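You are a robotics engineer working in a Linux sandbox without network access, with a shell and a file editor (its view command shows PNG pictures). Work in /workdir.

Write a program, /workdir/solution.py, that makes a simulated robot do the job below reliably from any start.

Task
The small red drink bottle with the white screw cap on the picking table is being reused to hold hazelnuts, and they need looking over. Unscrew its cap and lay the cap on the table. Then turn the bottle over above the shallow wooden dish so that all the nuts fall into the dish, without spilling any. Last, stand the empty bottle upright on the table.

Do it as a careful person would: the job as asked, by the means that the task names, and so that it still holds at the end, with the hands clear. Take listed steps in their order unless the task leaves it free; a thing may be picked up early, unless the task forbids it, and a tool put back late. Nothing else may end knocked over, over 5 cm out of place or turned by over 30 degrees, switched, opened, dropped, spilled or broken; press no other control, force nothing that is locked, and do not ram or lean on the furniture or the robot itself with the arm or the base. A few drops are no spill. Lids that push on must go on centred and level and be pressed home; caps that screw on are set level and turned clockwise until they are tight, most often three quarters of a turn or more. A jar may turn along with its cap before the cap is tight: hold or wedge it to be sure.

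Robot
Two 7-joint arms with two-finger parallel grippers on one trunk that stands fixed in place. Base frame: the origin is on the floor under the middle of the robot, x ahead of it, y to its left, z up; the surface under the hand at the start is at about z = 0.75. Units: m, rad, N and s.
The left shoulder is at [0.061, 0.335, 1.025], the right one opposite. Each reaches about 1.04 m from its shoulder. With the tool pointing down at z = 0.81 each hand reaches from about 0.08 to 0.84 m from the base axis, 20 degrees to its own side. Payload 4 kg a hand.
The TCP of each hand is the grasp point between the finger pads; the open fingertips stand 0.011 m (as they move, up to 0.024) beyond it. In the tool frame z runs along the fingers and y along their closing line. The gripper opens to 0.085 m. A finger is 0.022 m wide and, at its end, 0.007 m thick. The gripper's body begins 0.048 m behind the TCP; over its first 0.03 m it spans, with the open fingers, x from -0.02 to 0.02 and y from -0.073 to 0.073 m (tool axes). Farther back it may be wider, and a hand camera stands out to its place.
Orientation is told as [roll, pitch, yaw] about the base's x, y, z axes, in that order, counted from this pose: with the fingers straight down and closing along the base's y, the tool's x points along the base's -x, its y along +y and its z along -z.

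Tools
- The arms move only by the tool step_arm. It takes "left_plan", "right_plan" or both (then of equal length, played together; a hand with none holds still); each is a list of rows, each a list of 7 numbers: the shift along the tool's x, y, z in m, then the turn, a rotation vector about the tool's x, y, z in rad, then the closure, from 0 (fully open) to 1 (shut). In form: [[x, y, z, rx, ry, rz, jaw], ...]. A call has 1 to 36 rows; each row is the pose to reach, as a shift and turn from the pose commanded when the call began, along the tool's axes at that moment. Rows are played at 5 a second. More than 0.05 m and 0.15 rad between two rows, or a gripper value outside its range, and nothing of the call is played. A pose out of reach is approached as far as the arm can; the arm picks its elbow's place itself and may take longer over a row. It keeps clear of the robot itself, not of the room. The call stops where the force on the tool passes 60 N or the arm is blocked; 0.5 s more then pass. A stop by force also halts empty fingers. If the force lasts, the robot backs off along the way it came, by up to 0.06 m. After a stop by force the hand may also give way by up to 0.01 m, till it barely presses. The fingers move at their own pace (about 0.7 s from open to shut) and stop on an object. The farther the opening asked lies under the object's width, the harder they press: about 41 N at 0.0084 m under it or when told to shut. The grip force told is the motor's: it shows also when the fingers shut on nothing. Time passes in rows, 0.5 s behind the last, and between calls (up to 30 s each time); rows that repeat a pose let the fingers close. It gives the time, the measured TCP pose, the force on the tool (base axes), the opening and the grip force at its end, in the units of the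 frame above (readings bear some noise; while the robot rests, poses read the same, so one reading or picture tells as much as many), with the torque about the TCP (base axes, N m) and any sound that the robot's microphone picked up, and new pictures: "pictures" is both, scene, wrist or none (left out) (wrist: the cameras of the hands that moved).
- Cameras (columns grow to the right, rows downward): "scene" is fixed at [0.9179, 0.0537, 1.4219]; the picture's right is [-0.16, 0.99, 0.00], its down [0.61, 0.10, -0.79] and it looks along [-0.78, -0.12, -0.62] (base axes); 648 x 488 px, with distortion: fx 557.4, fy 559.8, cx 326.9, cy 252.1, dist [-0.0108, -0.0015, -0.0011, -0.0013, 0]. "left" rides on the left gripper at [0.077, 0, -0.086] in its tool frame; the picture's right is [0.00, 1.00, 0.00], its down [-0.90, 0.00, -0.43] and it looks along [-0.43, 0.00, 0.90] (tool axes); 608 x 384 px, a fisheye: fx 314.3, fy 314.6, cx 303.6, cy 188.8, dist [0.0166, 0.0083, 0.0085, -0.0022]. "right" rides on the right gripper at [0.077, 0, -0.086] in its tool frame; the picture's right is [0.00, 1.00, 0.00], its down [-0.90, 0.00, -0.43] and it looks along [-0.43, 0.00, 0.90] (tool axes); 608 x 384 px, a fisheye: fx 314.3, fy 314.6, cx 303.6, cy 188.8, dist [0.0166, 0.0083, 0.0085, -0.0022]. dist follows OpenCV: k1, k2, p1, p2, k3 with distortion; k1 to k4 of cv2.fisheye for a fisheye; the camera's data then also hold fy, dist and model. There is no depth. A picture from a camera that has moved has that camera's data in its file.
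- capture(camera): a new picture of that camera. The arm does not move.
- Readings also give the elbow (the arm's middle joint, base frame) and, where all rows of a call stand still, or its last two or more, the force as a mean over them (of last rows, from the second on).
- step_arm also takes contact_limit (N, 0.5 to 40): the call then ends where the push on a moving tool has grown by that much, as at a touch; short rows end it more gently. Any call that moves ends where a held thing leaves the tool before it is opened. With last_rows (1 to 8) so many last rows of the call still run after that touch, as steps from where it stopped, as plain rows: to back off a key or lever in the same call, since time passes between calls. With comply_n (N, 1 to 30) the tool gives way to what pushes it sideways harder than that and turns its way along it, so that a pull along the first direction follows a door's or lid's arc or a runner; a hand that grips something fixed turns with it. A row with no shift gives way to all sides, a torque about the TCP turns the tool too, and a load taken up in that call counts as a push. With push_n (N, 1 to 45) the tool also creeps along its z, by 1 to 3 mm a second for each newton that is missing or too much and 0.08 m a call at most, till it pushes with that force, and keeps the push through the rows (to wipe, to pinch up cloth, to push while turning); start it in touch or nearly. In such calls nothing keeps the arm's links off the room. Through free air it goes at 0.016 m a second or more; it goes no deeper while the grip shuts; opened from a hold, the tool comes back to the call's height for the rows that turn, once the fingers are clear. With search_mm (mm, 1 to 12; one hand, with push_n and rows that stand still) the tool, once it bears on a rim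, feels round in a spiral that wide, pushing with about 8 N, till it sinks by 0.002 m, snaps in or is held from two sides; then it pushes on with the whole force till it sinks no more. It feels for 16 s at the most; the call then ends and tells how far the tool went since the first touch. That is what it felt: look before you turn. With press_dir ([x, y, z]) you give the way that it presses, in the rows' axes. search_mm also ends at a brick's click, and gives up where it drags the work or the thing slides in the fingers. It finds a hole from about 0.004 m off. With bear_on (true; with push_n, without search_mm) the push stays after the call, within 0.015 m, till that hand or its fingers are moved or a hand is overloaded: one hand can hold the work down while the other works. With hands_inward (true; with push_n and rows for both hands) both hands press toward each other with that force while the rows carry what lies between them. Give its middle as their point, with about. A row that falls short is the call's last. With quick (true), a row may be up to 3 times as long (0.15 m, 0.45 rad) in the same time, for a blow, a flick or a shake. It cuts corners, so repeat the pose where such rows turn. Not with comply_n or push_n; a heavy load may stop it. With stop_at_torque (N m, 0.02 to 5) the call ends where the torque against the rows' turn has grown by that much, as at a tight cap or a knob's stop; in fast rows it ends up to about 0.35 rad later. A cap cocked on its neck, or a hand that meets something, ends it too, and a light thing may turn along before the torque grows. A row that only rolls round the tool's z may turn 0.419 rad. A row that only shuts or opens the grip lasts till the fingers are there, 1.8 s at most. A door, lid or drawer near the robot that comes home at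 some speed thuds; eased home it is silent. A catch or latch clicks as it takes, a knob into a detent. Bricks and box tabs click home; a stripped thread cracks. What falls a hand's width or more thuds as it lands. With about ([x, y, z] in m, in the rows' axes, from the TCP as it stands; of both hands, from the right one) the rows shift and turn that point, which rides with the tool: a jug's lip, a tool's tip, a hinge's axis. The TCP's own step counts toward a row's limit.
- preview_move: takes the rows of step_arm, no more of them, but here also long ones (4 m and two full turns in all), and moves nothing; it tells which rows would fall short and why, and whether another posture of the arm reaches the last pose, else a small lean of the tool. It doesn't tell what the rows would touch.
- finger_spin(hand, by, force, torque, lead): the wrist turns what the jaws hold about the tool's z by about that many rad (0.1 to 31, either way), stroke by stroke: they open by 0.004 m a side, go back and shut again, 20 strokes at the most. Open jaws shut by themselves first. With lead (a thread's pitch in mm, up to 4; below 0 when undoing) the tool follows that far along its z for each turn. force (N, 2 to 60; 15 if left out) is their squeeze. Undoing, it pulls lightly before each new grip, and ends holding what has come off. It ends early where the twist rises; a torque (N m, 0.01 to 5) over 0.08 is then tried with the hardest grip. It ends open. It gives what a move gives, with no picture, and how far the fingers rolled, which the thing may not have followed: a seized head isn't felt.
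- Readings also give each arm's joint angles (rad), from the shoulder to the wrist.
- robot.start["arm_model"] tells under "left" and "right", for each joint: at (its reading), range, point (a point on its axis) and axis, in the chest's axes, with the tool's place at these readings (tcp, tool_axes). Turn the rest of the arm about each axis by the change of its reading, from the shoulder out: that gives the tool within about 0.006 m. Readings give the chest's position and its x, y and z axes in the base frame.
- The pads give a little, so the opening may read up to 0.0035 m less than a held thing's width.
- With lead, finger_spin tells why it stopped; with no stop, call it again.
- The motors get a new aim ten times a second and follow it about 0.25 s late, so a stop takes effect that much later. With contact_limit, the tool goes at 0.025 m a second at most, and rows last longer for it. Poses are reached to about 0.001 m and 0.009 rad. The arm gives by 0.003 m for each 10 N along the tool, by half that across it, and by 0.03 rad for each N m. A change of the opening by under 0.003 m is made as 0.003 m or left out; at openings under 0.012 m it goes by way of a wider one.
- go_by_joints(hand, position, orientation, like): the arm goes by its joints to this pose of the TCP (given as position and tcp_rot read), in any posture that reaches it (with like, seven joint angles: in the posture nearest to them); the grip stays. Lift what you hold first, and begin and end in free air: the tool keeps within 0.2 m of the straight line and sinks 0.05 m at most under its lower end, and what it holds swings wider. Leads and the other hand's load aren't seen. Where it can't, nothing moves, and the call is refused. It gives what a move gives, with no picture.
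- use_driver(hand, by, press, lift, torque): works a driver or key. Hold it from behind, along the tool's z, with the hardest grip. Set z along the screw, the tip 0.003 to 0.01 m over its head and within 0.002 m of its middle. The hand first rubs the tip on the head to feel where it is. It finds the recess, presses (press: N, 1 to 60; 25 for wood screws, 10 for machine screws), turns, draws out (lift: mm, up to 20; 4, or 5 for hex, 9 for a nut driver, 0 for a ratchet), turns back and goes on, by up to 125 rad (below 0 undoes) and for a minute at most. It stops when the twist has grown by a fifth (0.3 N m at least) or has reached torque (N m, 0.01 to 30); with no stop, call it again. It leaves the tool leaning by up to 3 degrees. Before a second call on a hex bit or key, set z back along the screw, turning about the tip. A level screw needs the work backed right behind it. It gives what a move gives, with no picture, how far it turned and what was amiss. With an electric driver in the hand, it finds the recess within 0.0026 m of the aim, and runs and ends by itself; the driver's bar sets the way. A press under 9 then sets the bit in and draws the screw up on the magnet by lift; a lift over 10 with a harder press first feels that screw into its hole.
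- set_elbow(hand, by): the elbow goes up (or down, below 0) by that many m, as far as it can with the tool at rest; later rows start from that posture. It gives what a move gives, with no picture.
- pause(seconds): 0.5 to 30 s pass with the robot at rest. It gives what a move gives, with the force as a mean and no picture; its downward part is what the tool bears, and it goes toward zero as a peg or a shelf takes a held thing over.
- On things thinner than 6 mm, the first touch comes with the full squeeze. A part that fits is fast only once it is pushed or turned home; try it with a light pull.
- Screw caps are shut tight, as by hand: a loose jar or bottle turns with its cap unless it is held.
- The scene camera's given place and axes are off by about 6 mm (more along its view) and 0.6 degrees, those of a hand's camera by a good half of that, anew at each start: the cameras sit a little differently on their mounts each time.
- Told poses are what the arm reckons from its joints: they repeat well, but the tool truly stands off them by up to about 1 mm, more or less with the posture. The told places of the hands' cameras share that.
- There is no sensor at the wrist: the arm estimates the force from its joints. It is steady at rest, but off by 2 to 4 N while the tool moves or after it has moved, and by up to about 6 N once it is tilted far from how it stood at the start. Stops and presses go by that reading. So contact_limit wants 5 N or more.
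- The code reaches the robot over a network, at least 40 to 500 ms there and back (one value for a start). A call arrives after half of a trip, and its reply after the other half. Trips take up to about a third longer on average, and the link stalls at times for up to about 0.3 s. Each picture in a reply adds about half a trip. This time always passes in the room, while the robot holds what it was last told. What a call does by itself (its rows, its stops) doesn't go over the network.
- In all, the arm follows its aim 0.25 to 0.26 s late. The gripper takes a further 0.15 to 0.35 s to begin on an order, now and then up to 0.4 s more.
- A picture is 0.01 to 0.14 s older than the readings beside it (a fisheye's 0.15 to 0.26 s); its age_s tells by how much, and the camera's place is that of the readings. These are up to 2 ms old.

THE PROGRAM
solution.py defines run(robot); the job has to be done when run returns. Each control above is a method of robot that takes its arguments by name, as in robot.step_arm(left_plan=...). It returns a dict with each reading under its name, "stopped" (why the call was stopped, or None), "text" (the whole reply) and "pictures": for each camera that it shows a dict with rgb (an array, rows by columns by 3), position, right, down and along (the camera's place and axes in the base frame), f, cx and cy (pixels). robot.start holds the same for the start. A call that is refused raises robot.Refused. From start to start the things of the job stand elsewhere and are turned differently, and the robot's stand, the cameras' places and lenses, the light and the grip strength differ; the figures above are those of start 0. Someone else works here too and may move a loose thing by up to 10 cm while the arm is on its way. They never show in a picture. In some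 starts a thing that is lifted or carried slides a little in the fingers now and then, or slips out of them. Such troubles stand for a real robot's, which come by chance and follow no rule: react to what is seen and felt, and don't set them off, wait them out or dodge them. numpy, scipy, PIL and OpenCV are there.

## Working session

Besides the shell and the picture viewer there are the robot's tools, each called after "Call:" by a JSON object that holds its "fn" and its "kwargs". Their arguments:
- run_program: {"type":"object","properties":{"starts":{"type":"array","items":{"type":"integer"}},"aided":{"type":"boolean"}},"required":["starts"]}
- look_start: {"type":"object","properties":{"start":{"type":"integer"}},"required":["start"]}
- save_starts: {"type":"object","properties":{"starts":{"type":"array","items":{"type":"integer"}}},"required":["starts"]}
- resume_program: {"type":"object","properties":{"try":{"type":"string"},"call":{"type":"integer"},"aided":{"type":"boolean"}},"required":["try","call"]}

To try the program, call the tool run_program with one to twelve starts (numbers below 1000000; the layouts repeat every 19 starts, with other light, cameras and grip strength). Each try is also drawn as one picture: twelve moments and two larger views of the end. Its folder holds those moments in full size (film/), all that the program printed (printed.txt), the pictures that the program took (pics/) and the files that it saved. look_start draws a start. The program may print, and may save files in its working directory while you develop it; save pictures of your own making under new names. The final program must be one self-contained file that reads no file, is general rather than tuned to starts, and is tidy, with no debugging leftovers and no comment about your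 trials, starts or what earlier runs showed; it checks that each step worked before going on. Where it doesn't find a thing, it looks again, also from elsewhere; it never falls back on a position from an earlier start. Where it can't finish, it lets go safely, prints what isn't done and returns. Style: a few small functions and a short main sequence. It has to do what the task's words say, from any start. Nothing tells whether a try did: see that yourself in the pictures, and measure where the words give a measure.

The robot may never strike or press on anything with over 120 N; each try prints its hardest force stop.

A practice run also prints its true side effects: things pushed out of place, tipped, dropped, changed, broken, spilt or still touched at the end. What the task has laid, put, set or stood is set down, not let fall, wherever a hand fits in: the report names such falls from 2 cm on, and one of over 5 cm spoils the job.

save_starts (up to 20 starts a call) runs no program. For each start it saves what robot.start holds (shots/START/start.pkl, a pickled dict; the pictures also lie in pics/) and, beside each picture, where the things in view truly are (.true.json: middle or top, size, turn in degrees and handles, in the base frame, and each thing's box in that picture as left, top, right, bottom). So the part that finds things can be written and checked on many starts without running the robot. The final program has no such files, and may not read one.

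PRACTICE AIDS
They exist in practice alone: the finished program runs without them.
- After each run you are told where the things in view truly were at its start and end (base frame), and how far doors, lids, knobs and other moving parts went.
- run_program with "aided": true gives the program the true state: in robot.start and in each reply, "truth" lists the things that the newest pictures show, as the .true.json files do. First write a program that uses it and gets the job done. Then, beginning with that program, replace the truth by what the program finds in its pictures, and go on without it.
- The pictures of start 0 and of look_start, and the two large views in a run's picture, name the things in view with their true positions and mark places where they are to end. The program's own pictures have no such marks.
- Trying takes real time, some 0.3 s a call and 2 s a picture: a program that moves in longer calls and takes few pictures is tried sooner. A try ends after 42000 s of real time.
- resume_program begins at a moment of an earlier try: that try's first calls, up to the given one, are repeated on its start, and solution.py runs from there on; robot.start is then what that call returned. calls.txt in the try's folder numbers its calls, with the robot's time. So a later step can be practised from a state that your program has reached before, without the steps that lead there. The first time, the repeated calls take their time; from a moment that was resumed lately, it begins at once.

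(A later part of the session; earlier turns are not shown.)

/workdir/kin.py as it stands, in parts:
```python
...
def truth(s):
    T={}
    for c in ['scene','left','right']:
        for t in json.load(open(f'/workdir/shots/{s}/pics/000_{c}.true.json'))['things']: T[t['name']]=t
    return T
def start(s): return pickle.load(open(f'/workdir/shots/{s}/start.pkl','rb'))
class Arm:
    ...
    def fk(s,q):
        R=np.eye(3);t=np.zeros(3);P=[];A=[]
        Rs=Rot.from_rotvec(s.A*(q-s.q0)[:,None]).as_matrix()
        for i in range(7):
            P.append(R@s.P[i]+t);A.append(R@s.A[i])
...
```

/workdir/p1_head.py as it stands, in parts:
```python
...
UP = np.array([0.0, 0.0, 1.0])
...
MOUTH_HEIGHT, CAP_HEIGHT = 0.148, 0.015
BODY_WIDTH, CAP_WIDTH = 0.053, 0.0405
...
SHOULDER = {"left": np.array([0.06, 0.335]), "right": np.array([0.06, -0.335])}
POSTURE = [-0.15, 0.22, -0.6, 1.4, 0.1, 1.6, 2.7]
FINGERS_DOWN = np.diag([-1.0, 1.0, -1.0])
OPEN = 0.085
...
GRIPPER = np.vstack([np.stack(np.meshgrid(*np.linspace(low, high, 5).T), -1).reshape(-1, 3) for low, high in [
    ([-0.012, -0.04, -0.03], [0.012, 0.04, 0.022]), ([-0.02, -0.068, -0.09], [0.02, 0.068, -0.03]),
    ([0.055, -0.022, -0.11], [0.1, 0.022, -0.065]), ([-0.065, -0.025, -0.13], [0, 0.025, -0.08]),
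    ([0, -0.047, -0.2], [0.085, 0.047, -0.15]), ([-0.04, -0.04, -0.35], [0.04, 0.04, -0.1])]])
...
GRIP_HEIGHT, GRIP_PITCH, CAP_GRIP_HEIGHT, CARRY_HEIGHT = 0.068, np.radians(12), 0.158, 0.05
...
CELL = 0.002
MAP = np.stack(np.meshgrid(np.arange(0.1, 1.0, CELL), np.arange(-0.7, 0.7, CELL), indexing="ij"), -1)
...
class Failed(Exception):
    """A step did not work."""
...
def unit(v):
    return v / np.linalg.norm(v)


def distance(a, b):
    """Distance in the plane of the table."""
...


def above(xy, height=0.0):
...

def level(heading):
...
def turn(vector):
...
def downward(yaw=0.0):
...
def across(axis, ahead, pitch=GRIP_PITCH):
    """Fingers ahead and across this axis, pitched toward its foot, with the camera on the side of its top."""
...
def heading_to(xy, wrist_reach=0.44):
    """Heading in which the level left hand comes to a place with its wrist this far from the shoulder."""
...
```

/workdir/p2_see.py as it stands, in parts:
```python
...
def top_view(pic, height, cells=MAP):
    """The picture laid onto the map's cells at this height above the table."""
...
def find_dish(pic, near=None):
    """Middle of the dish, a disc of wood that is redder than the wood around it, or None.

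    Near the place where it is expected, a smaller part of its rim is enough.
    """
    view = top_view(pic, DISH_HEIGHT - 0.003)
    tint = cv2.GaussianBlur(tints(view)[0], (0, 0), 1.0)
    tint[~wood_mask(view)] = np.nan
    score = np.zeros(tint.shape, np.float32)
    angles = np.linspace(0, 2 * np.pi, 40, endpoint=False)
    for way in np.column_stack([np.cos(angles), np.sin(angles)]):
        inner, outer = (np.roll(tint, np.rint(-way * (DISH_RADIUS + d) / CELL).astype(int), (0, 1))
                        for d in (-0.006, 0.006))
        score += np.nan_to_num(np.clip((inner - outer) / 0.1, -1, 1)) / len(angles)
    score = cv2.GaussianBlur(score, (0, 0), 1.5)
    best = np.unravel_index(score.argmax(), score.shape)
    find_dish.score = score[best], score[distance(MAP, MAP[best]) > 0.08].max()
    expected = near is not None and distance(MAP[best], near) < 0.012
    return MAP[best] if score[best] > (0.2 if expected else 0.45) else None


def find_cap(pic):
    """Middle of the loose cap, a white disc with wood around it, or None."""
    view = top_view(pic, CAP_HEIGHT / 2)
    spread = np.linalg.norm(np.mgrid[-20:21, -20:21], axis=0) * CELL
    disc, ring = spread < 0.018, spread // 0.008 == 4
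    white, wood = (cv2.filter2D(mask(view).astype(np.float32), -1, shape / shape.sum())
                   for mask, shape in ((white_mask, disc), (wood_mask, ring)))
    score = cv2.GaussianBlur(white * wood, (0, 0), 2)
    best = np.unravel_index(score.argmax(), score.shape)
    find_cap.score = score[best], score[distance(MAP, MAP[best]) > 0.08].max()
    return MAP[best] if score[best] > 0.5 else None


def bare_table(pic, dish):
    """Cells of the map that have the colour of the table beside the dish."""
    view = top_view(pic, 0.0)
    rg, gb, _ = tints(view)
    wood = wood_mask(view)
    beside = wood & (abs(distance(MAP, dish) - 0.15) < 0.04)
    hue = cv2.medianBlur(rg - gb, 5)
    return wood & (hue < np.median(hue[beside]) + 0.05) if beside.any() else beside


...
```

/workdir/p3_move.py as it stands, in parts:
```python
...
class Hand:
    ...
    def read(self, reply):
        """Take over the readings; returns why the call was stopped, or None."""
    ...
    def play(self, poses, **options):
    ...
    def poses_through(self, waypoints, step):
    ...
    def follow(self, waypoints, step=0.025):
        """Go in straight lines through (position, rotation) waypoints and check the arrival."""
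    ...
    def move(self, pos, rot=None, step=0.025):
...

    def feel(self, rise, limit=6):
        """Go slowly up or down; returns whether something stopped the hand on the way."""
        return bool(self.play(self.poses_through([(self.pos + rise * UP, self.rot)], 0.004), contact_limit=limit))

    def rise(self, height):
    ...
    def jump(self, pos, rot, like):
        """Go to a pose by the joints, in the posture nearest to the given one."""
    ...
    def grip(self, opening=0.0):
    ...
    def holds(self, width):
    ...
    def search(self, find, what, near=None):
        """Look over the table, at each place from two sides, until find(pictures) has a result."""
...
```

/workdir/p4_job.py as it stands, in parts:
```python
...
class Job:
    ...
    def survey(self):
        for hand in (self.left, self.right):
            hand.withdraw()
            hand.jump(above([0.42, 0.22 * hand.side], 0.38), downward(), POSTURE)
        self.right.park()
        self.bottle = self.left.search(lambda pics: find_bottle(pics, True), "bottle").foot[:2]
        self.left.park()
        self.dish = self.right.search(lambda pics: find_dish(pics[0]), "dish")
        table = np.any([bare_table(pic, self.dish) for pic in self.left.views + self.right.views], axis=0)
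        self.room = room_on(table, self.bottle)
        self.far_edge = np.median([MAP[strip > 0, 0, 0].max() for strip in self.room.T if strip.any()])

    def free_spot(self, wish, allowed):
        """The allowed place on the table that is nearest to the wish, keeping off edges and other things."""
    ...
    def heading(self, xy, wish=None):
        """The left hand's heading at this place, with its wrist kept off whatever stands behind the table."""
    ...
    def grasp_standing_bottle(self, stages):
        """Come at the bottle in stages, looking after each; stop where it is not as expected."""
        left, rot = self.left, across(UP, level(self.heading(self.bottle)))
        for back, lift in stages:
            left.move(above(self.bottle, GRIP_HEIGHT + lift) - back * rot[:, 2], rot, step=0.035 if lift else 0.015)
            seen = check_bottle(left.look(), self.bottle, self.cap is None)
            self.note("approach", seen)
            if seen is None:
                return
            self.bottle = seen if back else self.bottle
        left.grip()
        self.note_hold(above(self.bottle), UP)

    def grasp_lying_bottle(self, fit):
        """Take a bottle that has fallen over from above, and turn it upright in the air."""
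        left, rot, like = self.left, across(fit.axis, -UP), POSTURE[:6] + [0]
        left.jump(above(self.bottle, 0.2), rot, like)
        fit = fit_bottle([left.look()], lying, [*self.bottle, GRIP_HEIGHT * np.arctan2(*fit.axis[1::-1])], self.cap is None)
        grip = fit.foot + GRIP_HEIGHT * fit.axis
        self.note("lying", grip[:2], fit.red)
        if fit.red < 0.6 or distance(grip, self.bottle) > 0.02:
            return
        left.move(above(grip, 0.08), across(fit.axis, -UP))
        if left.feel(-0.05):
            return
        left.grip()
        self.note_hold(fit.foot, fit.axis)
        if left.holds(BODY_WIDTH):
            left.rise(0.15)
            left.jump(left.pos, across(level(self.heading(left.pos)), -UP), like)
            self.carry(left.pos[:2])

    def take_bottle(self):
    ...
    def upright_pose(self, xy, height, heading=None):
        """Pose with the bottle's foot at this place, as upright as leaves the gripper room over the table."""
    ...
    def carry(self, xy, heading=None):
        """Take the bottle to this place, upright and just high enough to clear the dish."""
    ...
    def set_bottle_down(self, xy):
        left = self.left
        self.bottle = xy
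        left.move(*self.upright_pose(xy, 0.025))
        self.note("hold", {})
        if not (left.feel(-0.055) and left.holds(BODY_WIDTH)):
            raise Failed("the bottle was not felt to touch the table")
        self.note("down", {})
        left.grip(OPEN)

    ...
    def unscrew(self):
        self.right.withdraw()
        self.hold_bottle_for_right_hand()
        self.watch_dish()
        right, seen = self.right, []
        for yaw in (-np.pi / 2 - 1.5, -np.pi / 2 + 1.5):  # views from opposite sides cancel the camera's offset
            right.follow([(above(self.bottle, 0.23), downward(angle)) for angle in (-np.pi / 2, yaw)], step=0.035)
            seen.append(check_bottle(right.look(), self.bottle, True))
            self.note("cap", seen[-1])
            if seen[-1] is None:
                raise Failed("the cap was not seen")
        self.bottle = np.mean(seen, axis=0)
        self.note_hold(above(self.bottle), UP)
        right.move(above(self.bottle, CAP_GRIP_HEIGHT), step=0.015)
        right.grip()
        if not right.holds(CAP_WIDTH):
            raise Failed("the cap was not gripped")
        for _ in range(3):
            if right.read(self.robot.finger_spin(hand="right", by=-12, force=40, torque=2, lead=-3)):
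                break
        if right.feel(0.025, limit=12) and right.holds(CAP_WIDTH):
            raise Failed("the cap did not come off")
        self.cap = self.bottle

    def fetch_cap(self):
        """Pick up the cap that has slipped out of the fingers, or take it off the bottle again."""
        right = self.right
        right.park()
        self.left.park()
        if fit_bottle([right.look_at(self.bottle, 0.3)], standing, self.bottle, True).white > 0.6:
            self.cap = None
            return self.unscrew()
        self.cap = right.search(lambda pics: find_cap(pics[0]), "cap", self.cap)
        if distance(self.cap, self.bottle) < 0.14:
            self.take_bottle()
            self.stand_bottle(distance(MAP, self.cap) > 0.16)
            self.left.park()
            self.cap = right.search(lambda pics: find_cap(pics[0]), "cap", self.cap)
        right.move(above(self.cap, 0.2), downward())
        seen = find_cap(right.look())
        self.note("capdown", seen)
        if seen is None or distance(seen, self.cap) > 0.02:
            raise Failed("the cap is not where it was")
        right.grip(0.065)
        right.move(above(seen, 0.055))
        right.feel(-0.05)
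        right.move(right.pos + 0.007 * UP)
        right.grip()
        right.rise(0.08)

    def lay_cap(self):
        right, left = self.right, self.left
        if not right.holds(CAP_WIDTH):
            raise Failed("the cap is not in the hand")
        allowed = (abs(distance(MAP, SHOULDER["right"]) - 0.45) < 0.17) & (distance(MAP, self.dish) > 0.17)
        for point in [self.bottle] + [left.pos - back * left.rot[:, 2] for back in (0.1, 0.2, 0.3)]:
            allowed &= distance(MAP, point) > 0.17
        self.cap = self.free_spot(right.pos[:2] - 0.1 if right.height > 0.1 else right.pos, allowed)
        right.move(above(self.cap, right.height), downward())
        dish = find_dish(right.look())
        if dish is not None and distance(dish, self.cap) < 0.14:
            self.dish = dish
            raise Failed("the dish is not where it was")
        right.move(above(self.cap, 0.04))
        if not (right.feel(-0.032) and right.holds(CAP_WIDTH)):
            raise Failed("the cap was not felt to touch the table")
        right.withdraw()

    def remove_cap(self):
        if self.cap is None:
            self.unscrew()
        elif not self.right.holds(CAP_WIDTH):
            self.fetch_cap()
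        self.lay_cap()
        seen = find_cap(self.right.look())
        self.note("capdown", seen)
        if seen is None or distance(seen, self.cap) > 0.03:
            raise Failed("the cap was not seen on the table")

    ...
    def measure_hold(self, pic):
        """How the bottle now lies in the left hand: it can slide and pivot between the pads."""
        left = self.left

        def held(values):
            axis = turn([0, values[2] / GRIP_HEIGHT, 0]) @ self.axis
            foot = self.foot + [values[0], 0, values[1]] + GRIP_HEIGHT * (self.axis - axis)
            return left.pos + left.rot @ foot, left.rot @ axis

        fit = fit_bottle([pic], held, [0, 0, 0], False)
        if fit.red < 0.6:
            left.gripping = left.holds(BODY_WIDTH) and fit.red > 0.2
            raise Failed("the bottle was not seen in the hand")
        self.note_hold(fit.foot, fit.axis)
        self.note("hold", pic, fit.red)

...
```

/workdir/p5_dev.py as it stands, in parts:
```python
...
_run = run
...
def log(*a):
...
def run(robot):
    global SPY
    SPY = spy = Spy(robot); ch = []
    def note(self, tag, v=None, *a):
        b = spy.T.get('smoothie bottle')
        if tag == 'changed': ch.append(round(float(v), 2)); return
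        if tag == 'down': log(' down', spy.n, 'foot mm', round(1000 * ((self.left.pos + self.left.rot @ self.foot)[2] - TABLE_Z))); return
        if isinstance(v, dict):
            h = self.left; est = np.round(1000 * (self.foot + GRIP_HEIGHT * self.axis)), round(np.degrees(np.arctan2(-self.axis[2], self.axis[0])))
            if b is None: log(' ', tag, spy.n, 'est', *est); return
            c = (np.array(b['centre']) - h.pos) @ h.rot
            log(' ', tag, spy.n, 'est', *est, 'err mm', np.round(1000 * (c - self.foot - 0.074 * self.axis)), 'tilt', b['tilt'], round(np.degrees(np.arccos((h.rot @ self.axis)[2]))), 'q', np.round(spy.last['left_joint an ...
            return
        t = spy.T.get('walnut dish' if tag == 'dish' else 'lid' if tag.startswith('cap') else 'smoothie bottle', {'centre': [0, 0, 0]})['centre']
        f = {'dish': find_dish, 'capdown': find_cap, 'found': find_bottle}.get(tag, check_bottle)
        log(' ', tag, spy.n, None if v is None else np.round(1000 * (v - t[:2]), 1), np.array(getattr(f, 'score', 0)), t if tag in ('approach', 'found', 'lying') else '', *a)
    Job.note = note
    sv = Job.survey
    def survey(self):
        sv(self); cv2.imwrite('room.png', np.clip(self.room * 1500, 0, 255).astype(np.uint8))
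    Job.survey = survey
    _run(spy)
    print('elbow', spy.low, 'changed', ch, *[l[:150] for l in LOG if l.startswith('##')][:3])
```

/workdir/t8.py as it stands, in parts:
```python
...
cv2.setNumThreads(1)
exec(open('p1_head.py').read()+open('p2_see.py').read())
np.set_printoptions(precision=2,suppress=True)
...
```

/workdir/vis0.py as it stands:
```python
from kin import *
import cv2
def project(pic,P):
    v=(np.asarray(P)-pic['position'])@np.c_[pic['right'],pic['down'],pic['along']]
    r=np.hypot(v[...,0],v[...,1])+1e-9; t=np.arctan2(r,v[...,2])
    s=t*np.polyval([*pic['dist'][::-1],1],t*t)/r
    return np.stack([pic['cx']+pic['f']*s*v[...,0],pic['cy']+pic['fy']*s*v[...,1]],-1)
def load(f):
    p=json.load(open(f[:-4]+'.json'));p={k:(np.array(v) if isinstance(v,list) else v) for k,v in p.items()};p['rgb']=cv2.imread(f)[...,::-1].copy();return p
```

View /workdir/view/a.png

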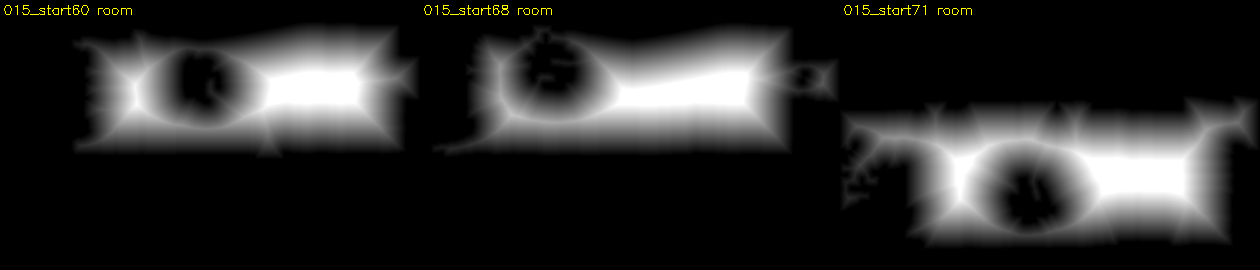

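View /workdir/runs/015_start60/film.png

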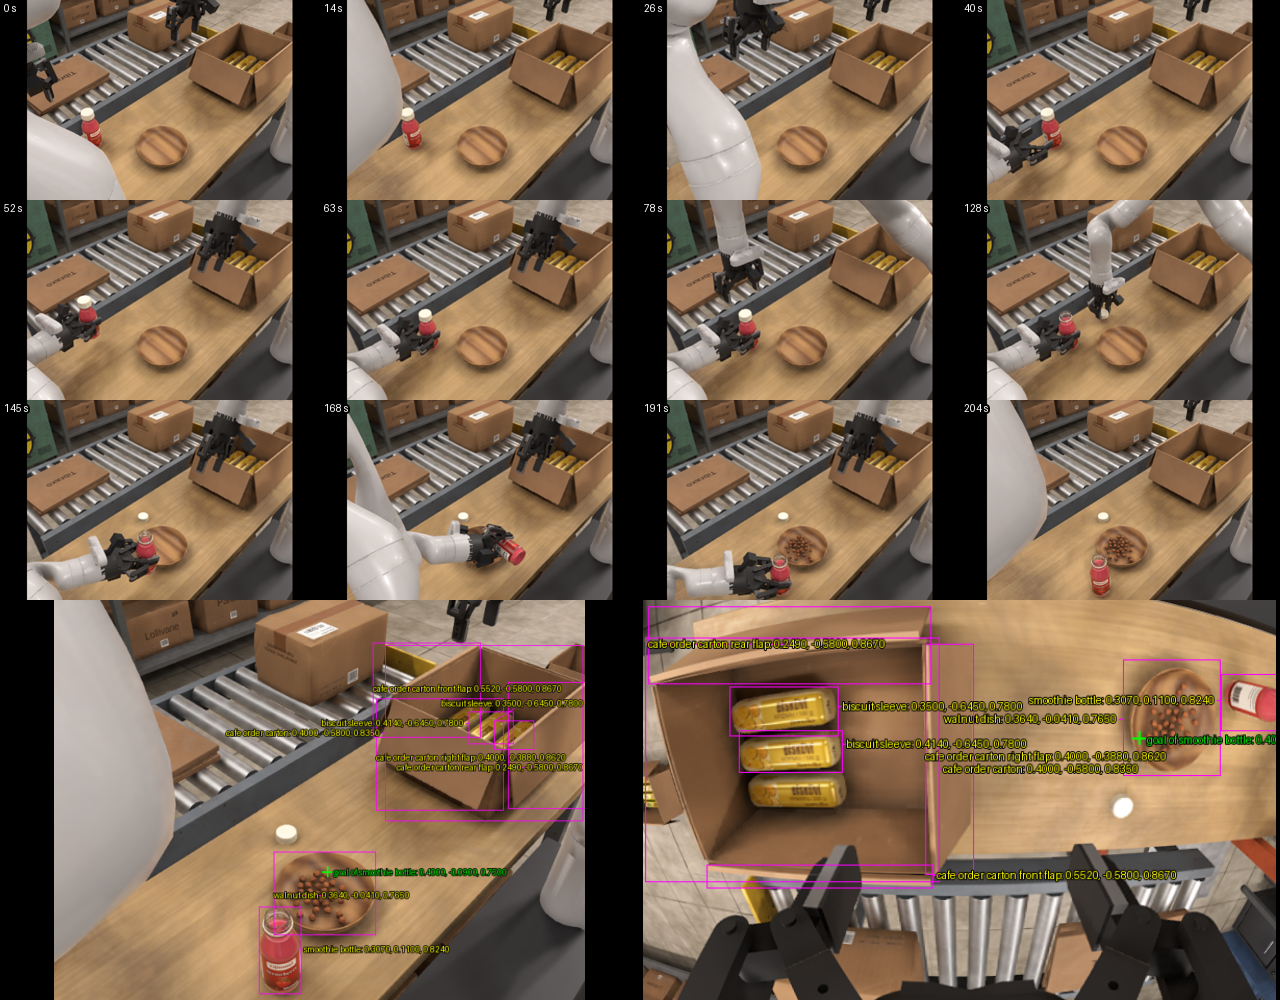

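```bash
cd /workdir && grep '^   \.' runs/015_start71/log.txt | awk '$2>=13 && $2<=38 {print $2,$3,$4,$6,$7,$8,$9,$NF}'; cat > t9.py <<'E'
import sys,glob
from vis0 import *
from multiprocessing import Pool
cv2.setNumThreads(1)
exec(open('p1_head.py').read()+open('p2_see.py').read())
def f(fn):
    p=load(fn)
    if 'dist' not in p: return None
    view = top_view(p, CAP_HEIGHT / 2)
    find_cap(p); sc=find_cap.score
    import builtins
    src=open('p2_see.py').read().replace("return MAP[best] if score[best] > 0.5 else None","return MAP[best]")
    g={};exec(open('p1_head.py').read()+src,g);xy=g['find_cap'](p)
    i,j=np.rint((xy-MAP[0,0])/CELL).astype(int)
    c=np.pad(view,((30,30),(30,30),(0,0)))[i:i+60,j:j+60]
    return fn,sc[0],xy,cv2.resize(c,(120,120))
fs=sorted(glob.glob('runs/015_*/pics/*_right.png')+glob.glob('shots/*/pics/000_right.png'))
R=[r for r in Pool(4).map(f,fs) if r]
R.sort(key=lambda r:-r[1])
R=[r for r in R if r[1]<0.9][:40]
ims=[]
for fn,s,xy,c in R:
    cv2.putText(c,f'{s:.2f}',(2,12),0,.45,(0,255,255));cv2.putText(c,f'{xy[0]:.2f},{xy[1]:.2f}',(2,115),0,.45,(0,255,255));ims.append(c)
cv2.imwrite('view/a.png',np.vstack([np.hstack(ims[i:i+10]) for i in range(0,40,10)])[...,::-1])
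E
python3 t9.py
```

```text
13 step_arm 21.3 [ 36.02 38. 113.01] 1.4339
14 step_arm 24.7 [ 48.75 7.6 112.85] 1.395
16 step_arm 27.3 [ 54.38 20.63 112.92] 1.372
18 step_arm 34.0 [58.38 21.13 98.64] 0.0853 1.1389
20 step_arm 35.9 [59.15 18.67 89.03] 0.0853 1.0371
22 step_arm 37.6 [60.13 16.91 83.63] 0.0853 0.9799
24 step_arm 39.9 [61.58 14.1 82.98] 0.0853 0.969
26 step_arm 41.8 [64.15 9.4 81.8 ] 0.9409
28 step_arm 44.2 [64.18 9.46 81.88] 0.0532 0.94
29 step_arm 46.9 [64.17 9.46 81.88] 0.0532 0.94
31 step_arm 48.5 [64.17 9.37 86.77] 0.0532 0.989
32 set_elbow 54.3 [64.19 9.44 86.81] 0.0532 0.989
33 step_arm 56.1 [55.33 0.8 86.84] 0.0532 1.0129
35 step_arm 57.3 [55.27 0.82 84.48] 0.0532 0.99
36 step_arm 59.7 [55.28 0.81 81.88] 0.0532 0.9658
37 step_arm 61.3 [55.28 0.8 81.88] 0.0853 0.9658
38 step_arm 62.2 [55.18 0.86 81.76] 0.0853 0.972
```

View /workdir/view/a.png

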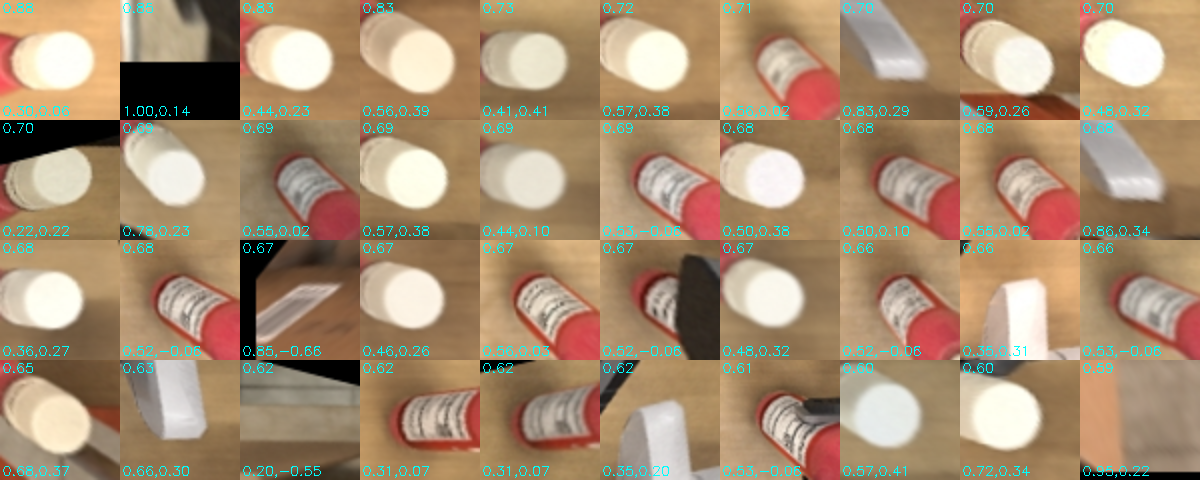

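```bash
cd /workdir && cat p[1-3]_*.py > solution.py && cat >> solution.py <<'E'
np.set_printoptions(precision=2, suppress=True, linewidth=170)
def run(robot):
    print(robot.start["left_joint angles"], robot.start["left_elbow"])
    for by in (0.31, 0.1, 0.05, -0.05, 0.2):
        r = robot.set_elbow(hand="left", by=by)
        print(by, r["left_joint angles"], r["left_elbow"], [l for l in r["text"].split("\n") if not l.startswith(("left_", "right_", "chest", "time", "hardest", "stops")) and 'allow' not in l])
E
```

```text
(no output)
```

Call:
{"fn": "resume_program", "kwargs": {"try": "015_start71", "call": 31}}

```text
start 71: the program ran to its end; ended at 74 s after 5 calls; force stops 0; side effects: smoothie bottle is still touched; picture: runs/016_start71/film.png
truly, at the start (base frame, m): smoothie bottle middle [0.645, 0.096, 0.824], turned 0.0 degrees; picking table top [0.7, -0.14, 0.75], turned 90.0 degrees; walnut dish middle [0.742, -0.065, 0.765], turned 21.0 degrees; lid middle [0.645, 0.096, 0.894], turned 0.0 degrees; cafe order carton right flap middle [0.7, -0.438, 0.862], turned to 250.1 degrees (shut 0.0, open 190.0)
truly, at the end (base frame, m): smoothie bottle middle [0.642, 0.093, 0.873], turned -2.0 degrees; picking table top [0.7, -0.14, 0.75], turned 90.0 degrees; walnut dish middle [0.742, -0.065, 0.765], turned 21.0 degrees; lid middle [0.642, 0.093, 0.943], turned -2.0 degrees; cafe order carton right flap middle [0.7, -0.438, 0.862], turned to 250.1 degrees (shut 0.0, open 190.0)
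truly, parts that move: cafe order carton right flap turns from 0 (shut) to 190 (open) degrees: 250.1 at the start, 250.1 to 250.1 on the way, 250.1 at the end; cafe order carton rear flap turns from 0 (shut) to 190 (open) degrees: 250.1 at the start, 250.1 to 250.1 on the way, 250.1 at the end
[-0.78, 1.67, -1.33, 1.829, -0.304, -0.002, 2.039] [0.351, 0.632, 0.9888]
0.31 [-0.78, 1.67, -1.33, 1.829, -0.312, 0.0, 2.047] [0.351, 0.632, 0.9888] ['left hand out of reach, approached as far as the arm can: row 1']
0.1 [-0.78, 1.67, -1.33, 1.829, -0.312, 0.0, 2.047] [0.351, 0.632, 0.9888] []
0.05 [-0.78, 1.67, -1.33, 1.829, -0.312, 0.0, 2.047] [0.351, 0.632, 0.9888] []
-0.05 [-0.782, 1.674, -1.332, 1.829, -0.337, -0.002, 2.073] [0.3501, 0.633, 0.988] ['left hand out of reach, approached as far as the arm can: row 1']
0.2 [-0.78, 1.67, -1.33, 1.829, -0.349, 0.0, 2.084] [0.3511, 0.632, 0.989] ['left hand out of reach, approached as far as the arm can: row 1']
```

```bash
cd /workdir; cat > t10.py <<'E'
from kin import *
exec(open('p1_head.py').read())
np.set_printoptions(precision=2,suppress=True,linewidth=200)
a=Arm(start(0),'left')
def nearest(p,R,like):
    q=np.array(like,float)
    for i in range(150):
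        pp,RR,P,A=a.fk(q)
        e=np.r_[p-pp,0.3*Rot.from_matrix(R@RR.T).as_rotvec()]
        J=np.vstack([np.cross(A,pp-P).T,0.3*A.T]);Ji=J.T@np.linalg.inv(J@J.T+1e-5*np.eye(6))
        dq=Ji@e+(np.eye(7)-Ji@J)@(like-q)*0.3*(i<130)
        q=np.clip(q+dq*min(1,0.2/(abs(dq).max()+1e-9)),a.lim[:,0],a.lim[:,1])
    return q,np.linalg.norm(e)
def look(xy,aside,height=.38):
    aim = xy - [0.06, 0];way = aim + [0, aside] - SHOULDER['left']
    eye = above(SHOULDER['left'] + unit(way) * np.clip(np.linalg.norm(way), 0.28, 0.88 - height), height)
    along = unit(above(aim) - eye);s = unit(np.cross(along, [-1, 0, 0]))
    return eye,np.column_stack([np.cross(s, along), s, along])
like=np.array([-0.4,0.9,-0.3,1.8,-1.0,1.2,2.8])
for s in range(19):
    T=truth(s);b=np.array(T['smoothie bottle']['centre'][:2]);far=T['picking table']['top'][0]+.217
    h=max(heading_to(b),-np.pi/2-np.arcsin(np.clip((far-.09-b[0])/.43,-1,1)))
    R=across(UP,level(h));p=above(b,GRIP_HEIGHT+.14)-.13*R[:,2]
    q0,e0=nearest(*look(b,.1),np.array(POSTURE));q1,e1=nearest(p,R,like);q2,e2=nearest(above(b,GRIP_HEIGHT),R,q1)
    pts=[]
    for t in np.linspace(0,1,20):
        pp,RR,P,A=a.fk(q0+(q1-q0)*t);pts.append(pp+GRIPPER@RR.T)
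    pts=np.array(pts)
    print(s,b,round(np.degrees(h)),q1,round(e0+e1+e2,3),'minz',round(pts[...,2].min()-.75,3),'maxx-far',round(pts[...,0].max()-far,2),round(pts[[0,-1]][...,0].max()-far,2),'grasp',q2,'elb',round(a.fk(q2)[2][3][2],2))
E
python3 t10.py
```

```text
0 [0.55 0.02] -80 [-0.5   0.8  -0.34  1.9  -1.29  1.21  2.62] 0.0 minz 0.188 maxx-far -0.0 -0.02 grasp [-0.22  1.22 -0.36  1.8  -1.58  1.01  3.  ] elb 1.17
1 [0.56 0.14] -77 [-0.67  0.81 -0.24  1.81 -1.13  1.39  2.57] 0.0 minz 0.188 maxx-far -0.02 -0.03 grasp [-0.43  1.2  -0.29  1.8  -1.38  1.12  2.93] elb 1.18
2 [ 0.4  -0.07] -107 [-0.28  0.84 -0.38  1.8  -1.04  1.33  2.52] 0.0 minz 0.188 maxx-far -0.03 -0.04 grasp [-0.04  1.23 -0.42  1.8  -1.27  1.01  2.9 ] elb 1.17
3 [0.55 0.1 ] -79 [-0.62  0.81 -0.26  1.83 -1.15  1.35  2.58] 0.0 minz 0.188 maxx-far -0.01 -0.03 grasp [-0.37  1.2  -0.31  1.8  -1.41  1.09  2.94] elb 1.18
4 [ 0.3  -0.06] -121 [-0.2   0.85 -0.39  1.78 -0.89  1.43  2.52] 0.0 minz 0.188 maxx-far -0.03 -0.03 grasp [ 0.02  1.23 -0.42  1.86 -1.09  1.04  2.88] elb 1.17
5 [0.39 0.25] -100 [-0.78  0.9  -0.13  1.55 -0.69  1.85  2.62] 0.128 minz 0.188 maxx-far -0.09 -0.1 grasp [-0.62  1.18 -0.16  1.8  -0.78  1.37  2.91] elb 1.19
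6 [0.35 0.1 ] -115 [-0.5   0.86 -0.25  1.68 -0.72  1.69  2.59] 0.0 minz 0.188 maxx-far -0.03 -0.03 grasp [-0.32  1.19 -0.27  1.88 -0.85  1.22  2.9 ] elb 1.18
7 [0.5 0.1] -90 [-0.59  0.84 -0.25  1.75 -1.01  1.47  2.54] 0.0 minz 0.188 maxx-far -0.03 -0.05 grasp [-0.36  1.2  -0.3   1.8  -1.22  1.14  2.9 ] elb 1.18
8 [0.5  0.21] -83 [-0.77  0.85 -0.17  1.68 -0.94  1.61  2.56] 0.016 minz 0.188 maxx-far -0.12 -0.12 grasp [-0.57  1.18 -0.21  1.8  -1.12  1.25  2.9 ] elb 1.19
9 [0.25 0.07] -130 [-0.35  0.84 -0.3   1.76 -0.63  1.67  2.62] 0.0 minz 0.188 maxx-far -0.02 -0.03 grasp [-0.18  1.2  -0.32  1.98 -0.75  1.14  2.93] elb 1.18
10 [0.32 0.07] -120 [-0.42  0.85 -0.28  1.73 -0.72  1.64  2.59] 0.0 minz 0.188 maxx-far -0.03 -0.03 grasp [-0.24  1.19 -0.31  1.92 -0.86  1.17  2.92] elb 1.18
11 [ 0.53 -0.05] -84 [-0.38  0.8  -0.4   1.94 -1.37  1.12  2.65] 0.0 minz 0.188 maxx-far -0.01 -0.04 grasp [-0.09  1.23 -0.4   1.8  -1.67  0.97  3.04] elb 1.17
12 [0.3  0.19] -129 [-0.49  0.93 -0.21  1.48 -0.5   1.94  2.65] 0.014 minz 0.188 maxx-far -0.04 -0.04 grasp [-0.38  1.18 -0.21  1.8  -0.53  1.39  2.88] elb 1.19
13 [0.58 0.21] -68 [-0.79  0.81 -0.19  1.81 -1.15  1.42  2.59] 0.001 minz 0.188 maxx-far -0.07 -0.08 grasp [-0.55  1.19 -0.24  1.79 -1.4   1.16  2.94] elb 1.18
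14 [0.65 0.1 ] -61 [-0.57  0.76 -0.3   2.   -1.54  1.13  2.73] 0.002 minz 0.188 maxx-far -0.29 -0.29 grasp [-0.27  1.2  -0.28  1.8  -1.86  1.06  3.05] elb 1.18
15 [0.62 0.29] -55 [-0.88  0.79 -0.16  1.86 -1.27  1.37  2.62] 0.005 minz 0.188 maxx-far -0.05 -0.05 grasp [-0.63  1.18 -0.21  1.79 -1.56  1.16  2.97] elb 1.18
16 [0.46 0.22] -89 [-0.78  0.87 -0.15  1.63 -0.84  1.71  2.58] 0.064 minz 0.188 maxx-far -0.14 -0.14 grasp [-0.59  1.18 -0.19  1.8  -0.99  1.3   2.9 ] elb 1.19
17 [0.42 0.19] -100 [-0.68  0.88 -0.18  1.6  -0.77  1.74  2.57] 0.068 minz 0.188 maxx-far -0.06 -0.08 grasp [-0.51  1.18 -0.21  1.8  -0.9   1.3   2.89] elb 1.19
18 [0.41 0.09] -105 [-0.52  0.87 -0.25  1.66 -0.84  1.62  2.54] 0.0 minz 0.188 maxx-far -0.03 -0.04 grasp [-0.32  1.2  -0.28  1.81 -0.99  1.21  2.87] elb 1.18
```

```bash
cd /workdir && python3 - <<'E'
def sub(fn,*pairs):
    s=open(fn).read()
    for a,b in pairs:
        assert s.count(a)>=1,(fn,a)
        s=s.replace(a,b)
    open(fn,'w').write(s)
sub('p1_head.py',("POSTURE = [-0.15, 0.22, -0.6, 1.4, 0.1, 1.6, 2.7]\n",
"""DOWN_POSTURE = [-0.15, 0.22, -0.6, 1.4, 0.1, 1.6, 2.7]  # joint angles with a high elbow, for the fingers down
LEVEL_POSTURE = [-0.4, 0.9, -0.4, 1.8, -1.0, 1.2, 2.6]  # and for the left hand level
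"""))
s=open('p2_see.py').read()
a=s.index('def find_cap'); b=s.index('def bare_table')
s=s[:a]+'''def find_cap(pics):
    """Middle of the loose cap, a white disc with wood around it in all the pictures, or None."""
    spread = np.linalg.norm(np.mgrid[-20:21, -20:21], axis=0) * CELL
    disc, ring = spread < 0.018, abs(spread - 0.036) < 0.004
    views = [top_view(pic, CAP_HEIGHT / 2) for pic in pics]
    white, wood = (cv2.filter2D(np.mean([mask(view) for view in views], axis=0), -1, shape / shape.sum(),
                                borderType=cv2.BORDER_CONSTANT) for mask, shape in ((white_mask, disc), (wood_mask, ring)))
    score = cv2.GaussianBlur(white * wood, (0, 0), 2)
    best = np.unravel_index(score.argmax(), score.shape)
    find_cap.score = score[best], score[distance(MAP, MAP[best]) > 0.08].max()
    return MAP[best] if score[best] > 0.65 else None


'''+s[b:]
open('p2_see.py','w').write(s)
sub('p3_move.py',
('''    def feel(self, rise, limit=6):
        """Go slowly up or down; returns whether something stopped the hand on the way."""
        return bool(self.play(self.poses_through([(self.pos + rise * UP, self.rot)], 0.004), contact_limit=limit))
''','''    def feel(self, shift, limit=6):
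        """Shift slowly; returns whether something stopped the hand on the way."""
        return bool(self.play(self.poses_through([(self.pos + shift, self.rot)], 0.004), contact_limit=limit))
'''),("0.88 - height","0.85 - height"))
sub('p4_job.py',
("downward(), POSTURE)","downward(), DOWN_POSTURE)"),
('''            left.move(above(self.bottle, GRIP_HEIGHT + lift) - back * rot[:, 2], rot, step=0.035 if lift else 0.015)
''','''            pos = above(self.bottle, GRIP_HEIGHT + lift) - back * rot[:, 2]
            if left.height > 0.3:
                left.jump(pos, rot, LEVEL_POSTURE)
            else:
                left.move(pos, rot, step=0.025 if lift else 0.015)
'''),
('''        left, rot, like = self.left, across(fit.axis, -UP), POSTURE[:6] + [0]
        left.jump(above(self.bottle, 0.2), rot, like)
''','''        left, like = self.left, DOWN_POSTURE[:6] + [0]
        inward = np.minimum(self.bottle, [self.far_edge - 0.17, np.inf])
        left.jump(above(inward, 0.18), across(fit.axis, -UP), like)
        if left.feel(above(self.bottle, 0.18) - left.pos, limit=10):
            raise Failed("the fallen bottle cannot be reached")
'''),
('''        left.move(above(grip, 0.08), across(fit.axis, -UP))
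        if left.feel(-0.05):
            return
''','''        left.move(above(grip, 0.18), across(fit.axis, -UP))
        if left.feel(-0.15 * UP, limit=8):
            raise Failed("the fallen bottle cannot be reached")
'''),
('''            left.rise(0.15)
            left.jump(left.pos, across(level(self.heading(left.pos)), -UP), like)
            self.carry(left.pos[:2])
''','''            left.follow([(above(xy, 0.18), left.rot) for xy in (grip, inward)])
            left.jump(left.pos, across(level(self.heading(inward)), -UP), like)
            left.jump(*self.upright_pose(inward, 0.11), LEVEL_POSTURE)
'''),
("left.feel(-0.055)","left.feel(-0.055 * UP)"),("right.feel(0.025, limit=12)","right.feel(0.025 * UP, limit=12)"),
("right.feel(-0.05)","right.feel(-0.05 * UP)"),("right.feel(-0.032)","right.feel(-0.032 * UP)"),
("right.search(lambda pics: find_cap(pics[0]), \"cap\", self.cap)","right.search(find_cap, \"cap\", self.cap)"),
("find_cap(right.look())","find_cap([right.look()])"),("find_cap(self.right.look())","find_cap([self.right.look()])"),
("        right.rise(0.08)\n","        right.rise(0.185)\n"),
("right.pos[:2] - 0.1 if right.height > 0.1 else right.pos","right.pos[:2] - 0.1"),
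("            left.gripping = left.holds(BODY_WIDTH) and fit.red > 0.2\n",""),
)
sub('p5_dev.py',("    _run(spy)\n",'''    inject(spy)
    _run(spy)
'''))
open('p6_inj.py','w').write('''
def once(name, fn, after=False, nth=1):
    orig = getattr(Job, name); n = [0]
    def w(self, *a, **k):
        n[0] += 1; hit = n[0] == nth
        if hit and not after: fn(self)
        r = orig(self, *a, **k)
        if hit and after: fn(self)
        return r
    setattr(Job, name, w)
def drop(hand):
    hand.grip(OPEN); hand.play([(hand.pos, hand.rot)] * 8); hand.grip(); hand.gripping = False; log('## injected drop'); raise Failed('injected drop')
def inject(spy):
    rng = np.random.default_rng(int(abs(spy.start['left_position'][0]) * 1e4))
    if 'lying' in INJECT:
        def f(j):
            l = j.left; xy = j.free_spot(l.pos[:2] + [0.05, 0.12], (distance(MAP, j.dish) > 0.2) & (distance(MAP, j.cap) > 0.1))
            j.carry(xy); l.move(above(xy, 0.085), turn(rng.uniform(-.4, .4) * UP) @ across(UP, level(j.heading(xy)), .4) @ turn([0, 0, -rng.uniform(.9, 1.4)])); drop(l)
        once('stand_empty_bottle', f)
    if 'cap' in INJECT:
        def f(j):
            r = j.right; r.move(r.pos + [*rng.uniform([-.1, -.12], [.05, 0]) * INJECT['cap'], 0]); drop(r)
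        once('lay_cap', f)
    if 'moved' in INJECT:
        def shift(): return level(rng.uniform(0, 7))[:2] * rng.uniform(.03, .1)
        def f(j): j.bottle = j.bottle + shift()
        def g(j): j.dish = j.dish + shift()
        once('grasp_standing_bottle', f); once('turn_over', g); once('lay_cap', g)
''')
E
cat > mk.sh <<'E'
#!/bin/bash
# mk.sh "{'lying':1}"  : dev build with injected troubles
cat p[1-6]_*.py > solution.py; echo "INJECT = ${1:-{\}}" >> solution.py; python3 -c "import solution"
E
chmod +x mk.sh; ./mk.sh "{'lying':1}"; tail -1 solution.py
```

```text
INJECT = {'lying':1}
```

Call:
{"fn": "run_program", "kwargs": {"starts": [76,77,81,90], "aided": true}}

```text
start 76: the program ran to its end; ended at 275 s after 101 calls; force stops 0; side effects: none; picture: runs/017_start76/film.png
truly, at the start (base frame, m): smoothie bottle middle [0.554, 0.02, 0.824], turned 69.0 degrees; picking table top [0.4, -0.09, 0.75], turned 90.0 degrees; walnut dish middle [0.301, -0.015, 0.765], turned -36.0 degrees; cafe order carton right flap middle [0.4, -0.389, 0.862], turned to 250.1 degrees (shut 0.0, open 190.0); lid middle [0.554, 0.02, 0.894], turned 69.0 degrees
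truly, at the end (base frame, m): smoothie bottle middle [0.363, 0.135, 0.824], turned -126.0 degrees; picking table top [0.4, -0.09, 0.75], turned 90.0 degrees; walnut dish middle [0.311, -0.03, 0.765], turned -22.0 degrees; cafe order carton right flap middle [0.4, -0.389, 0.862], turned to 250.1 degrees (shut 0.0, open 190.0); cafe order carton rear flap middle [0.249, -0.58, 0.867], turned to 250.1 degrees (shut 0.0, open 190.0); cafe order carton middle [0.4, -0.58, 0.835], turned 90.0 degrees; cafe order carton front flap middle [0.551, -0.58, 0.867], turned to 250.1 degrees (shut 0.0, open 190.0); biscuit sleeve middle [0.35, -0.645, 0.78], turned 92.0 degrees; biscuit sleeve middle [0.414, -0.645, 0.78], turned 91.0 degrees
truly, parts that move: cafe order carton right flap turns from 0 (shut) to 190 (open) degrees: 250.1 at the start, 250.1 to 250.1 on the way, 250.1 at the end; cafe order carton rear flap turns from 0 (shut) to 190 (open) degrees: 250.1 at the start, 250.1 to 250.1 on the way, 250.1 at the end; cafe order carton front flap turns from 0 (shut) to 190 (open) degrees: 250.1 at the start, 250.1 to 250.1 on the way, 250.1 at the end; roller conveyor thirteenth roller turns from 0 (shut) to 360 (open) degrees: 0 at the start, 0 to 0 on the way, 0 at the end; roller conveyor fourteenth roller turns from 0 (shut) to 360 (open) degrees: 0 at the start, 0 to 0 on the way, 0 at the end; roller conveyor twelfth roller turns from 0 (shut) to 360 (open) degrees: 0 at the start, 0 to 0 on the way, 0 at the end; roller conveyor eleventh roller turns from 0 (shut) to 360 (open) degrees: 0 at the start, 0 to 0 on the way, 0 at the end; roller conveyor tenth roller turns from 0 (shut) to 360 (open) degrees: 0 at the start, 0 to 0 on the way, 0 at the end
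Trouble: injected drop
Done.
elbow 1.145 changed [0.44, 0.07] ## dish moved [0.301, -0.015, 0.765] [0.301, -0.017, 0.765] call 69 ## injected drop ## dish moved [0.301, -0.017, 0.765] [0.303, -0.015, 0.773] call 84

start 77: the program ran to its end; ended at 211 s after 96 calls; force stops 0; side effects: smoothie bottle tipped; picture: runs/017_start77/film.png
truly, at the start (base frame, m): smoothie bottle middle [0.558, 0.138, 0.824], turned -166.0 degrees; picking table top [0.4, -0.09, 0.75], turned 90.0 degrees; walnut dish middle [0.453, -0.055, 0.765], turned 52.0 degrees; lid middle [0.558, 0.138, 0.894], turned -166.0 degrees; cafe order carton right flap middle [0.4, -0.388, 0.862], turned to 250.1 degrees (shut 0.0, open 190.0)
truly, at the end (base frame, m): smoothie bottle middle [0.434, 0.079, 0.789], turned -149.0 degrees; picking table top [0.4, -0.09, 0.75], turned 90.0 degrees; walnut dish middle [0.454, -0.058, 0.765], turned 51.0 degrees; cafe order carton right flap middle [0.4, -0.388, 0.862], turned to 250.1 degrees (shut 0.0, open 190.0); cafe order carton rear flap middle [0.249, -0.58, 0.867], turned to 250.1 degrees (shut 0.0, open 190.0); cafe order carton middle [0.4, -0.58, 0.835], turned 90.0 degrees; cafe order carton front flap middle [0.552, -0.58, 0.867], turned to 250.1 degrees (shut 0.0, open 190.0); biscuit sleeve middle [0.35, -0.645, 0.78], turned 92.0 degrees; biscuit sleeve middle [0.414, -0.645, 0.78], turned 91.0 degrees
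truly, parts that move: cafe order carton right flap turns from 0 (shut) to 190 (open) degrees: 250.1 at the start, 250.1 to 250.1 on the way, 250.1 at the end; cafe order carton rear flap turns from 0 (shut) to 190 (open) degrees: 250.1 at the start, 250.1 to 250.1 on the way, 250.1 at the end; cafe order carton front flap turns from 0 (shut) to 190 (open) degrees: 250.1 at the start, 250.1 to 250.1 on the way, 250.1 at the end; roller conveyor fourteenth roller turns from 0 (shut) to 360 (open) degrees: 0 at the start, 0 to 0 on the way, 0 at the end; roller conveyor thirteenth roller turns from 0 (shut) to 360 (open) degrees: 0 at the start, 0 to 0 on the way, 0 at the end; roller conveyor twelfth roller turns from 0 (shut) to 360 (open) degrees: 0 at the start, 0 to 0 on the way, 0 at the end; roller conveyor eleventh roller turns from 0 (shut) to 360 (open) degrees: 0 at the start, 0 to 0 on the way, 0 at the end; station order carton right flap turns from 0 (shut) to 140 (open) degrees: -0 at the start, -0 to -0 on the way, -0 at the end
Trouble: injected drop
Trouble: the left hand did not arrive (stopped in row 4 (left hand): the arm was blocked; the commanded pose is now the measured one)
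Trouble: the left hand did not arrive (stopped in row 2 (left hand): the arm was blocked (hand on something outside); the commanded pose is now the measured one)
Trouble: the left hand did not arrive (stopped in row 3 (left hand): the arm was blocked; the commanded pose is now the measured one)
Trouble: the left hand did not arrive (stopped in row 2 (left hand): the arm was blocked (hand on something outside); the commanded pose is now the measured one)
Trouble: the left hand did not arrive (stopped in row 2 (left hand): the arm was blocked; the commanded pose is now the measured one)
Not done: stand the bottle on the table
elbow 1.1848 changed [0.4, 0.1] ## dish moved [0.453, -0.055, 0.765] [0.454, -0.058, 0.765] call 79 ## injected drop ## call 86 step_arm ['the left wrist leant on something, up to 37 N', 'stopped in row 4 (left hand): the arm was blocked; the commanded pose is now th

start 81: the program ran to its end; ended at 258 s after 120 calls; force stops 0; side effects: smoothie bottle tipped; picture: runs/017_start81/film.png
truly, at the start (base frame, m): smoothie bottle middle [0.394, 0.248, 0.824], turned 45.0 degrees; picking table top [0.4, -0.19, 0.75], turned 90.0 degrees; walnut dish middle [0.338, -0.214, 0.765], turned -141.0 degrees; lid middle [0.394, 0.248, 0.894], turned 45.0 degrees; platform lift release valve middle [0.696, 0.38, 0.89], turned to 0.0 degrees (shut 0.0, open 90.0); cafe order carton right flap middle [0.4, -0.488, 0.862], turned to 250.1 degrees (shut 0.0, open 190.0)
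truly, at the end (base frame, m): smoothie bottle middle [0.614, -0.421, 0.777], turned 114.0 degrees; picking table top [0.4, -0.19, 0.75], turned 90.0 degrees; walnut dish middle [0.338, -0.214, 0.765], turned -141.0 degrees; cafe order carton right flap middle [0.4, -0.488, 0.862], turned to 250.1 degrees (shut 0.0, open 190.0); platform lift release valve middle [0.696, 0.38, 0.89], turned to 0.0 degrees (shut 0.0, open 90.0); cafe order carton rear flap middle [0.249, -0.68, 0.867], turned to 250.1 degrees (shut 0.0, open 190.0); cafe order carton middle [0.4, -0.68, 0.835], turned 90.0 degrees; cafe order carton front flap middle [0.552, -0.68, 0.867], turned to 250.1 degrees (shut 0.0, open 190.0)
truly, parts that move: platform lift release valve turns from 0 (shut) to 90 (open) degrees: 0 at the start, 0 to 0 on the way, 0 at the end; cafe order carton right flap turns from 0 (shut) to 190 (open) degrees: 250.1 at the start, 250.1 to 250.1 on the way, 250.1 at the end; cafe order carton rear flap turns from 0 (shut) to 190 (open) degrees: 250.1 at the start, 250.1 to 250.1 on the way, 250.1 at the end; cafe order carton front flap turns from 0 (shut) to 190 (open) degrees: 250.1 at the start, 250.1 to 250.1 on the way, 250.1 at the end
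Trouble: injected drop
Trouble: it found no way there; nothing moved
Trouble: it found no way there; nothing moved
Trouble: it found no way there; nothing moved
Trouble: it found no way there; nothing moved
Trouble: it found no way there; nothing moved
Not done: stand the bottle on the table
elbow 0.931 changed [0.53, 0.05] ## injected drop

start 90: the program ran to its end; ended at 449 s after 234 calls; force stops 0; side effects: walnut dish tipped; smoothie bottle tipped; spilled 24 ml or g; spilled 24 ml, and the words allow no drop; walnut dish was pushed out of place; walnut dish is still touched; picture: runs/017_start90/film.png
truly, at the start (base frame, m): smoothie bottle middle [0.645, 0.096, 0.824], turned 0.0 degrees; picking table top [0.7, -0.14, 0.75], turned 90.0 degrees; walnut dish middle [0.742, -0.065, 0.765], turned 21.0 degrees; lid middle [0.645, 0.096, 0.894], turned 0.0 degrees
truly, at the end (base frame, m): smoothie bottle middle [0.754, 0.067, 0.824], turned 89.0 degrees; picking table top [0.7, -0.14, 0.75], turned 90.0 degrees; walnut dish middle [0.853, 0.108, 0.853], turned -159.0 degrees; lid middle [0.547, -0.163, 0.757], turned -12.0 degrees; cafe order carton rear flap middle [0.549, -0.63, 0.867], turned to 250.1 degrees (shut 0.0, open 190.0); cafe order carton right flap middle [0.7, -0.439, 0.862], turned to 250.1 degrees (shut 0.0, open 190.0)
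truly, parts that move: cafe order carton right flap turns from 0 (shut) to 190 (open) degrees: 250.1 at the start, 250.1 to 250.1 on the way, 250.1 at the end; cafe order carton rear flap turns from 0 (shut) to 190 (open) degrees: 250.1 at the start, 250.1 to 250.1 on the way, 250.1 at the end
Trouble: injected drop
Trouble: it found no way there; nothing moved
Trouble: the dish is not where it was
Trouble: the dish was not found
Trouble: the dish was not found
Trouble: the dish was not found
Trouble: the left hand did not arrive (out of reach)
Trouble: the left hand did not arrive (out of reach)
Trouble: the left hand did not arrive (out of reach)
Trouble: the left hand did not arrive (out of reach)
Trouble: the left hand did not arrive (out of reach)
Trouble: the left hand did not arrive (out of reach)
Not done: stand the bottle on the table; take the hands clear
elbow 0.9369 changed [0.48, 0.06] ## dish moved [0.742, -0.065, 0.765] [0.741, -0.071, 0.765] call 79 ## injected drop ## dish moved [0.741, -0.069, 0.77] [0.747, -0.063, 0.784] call 95
```

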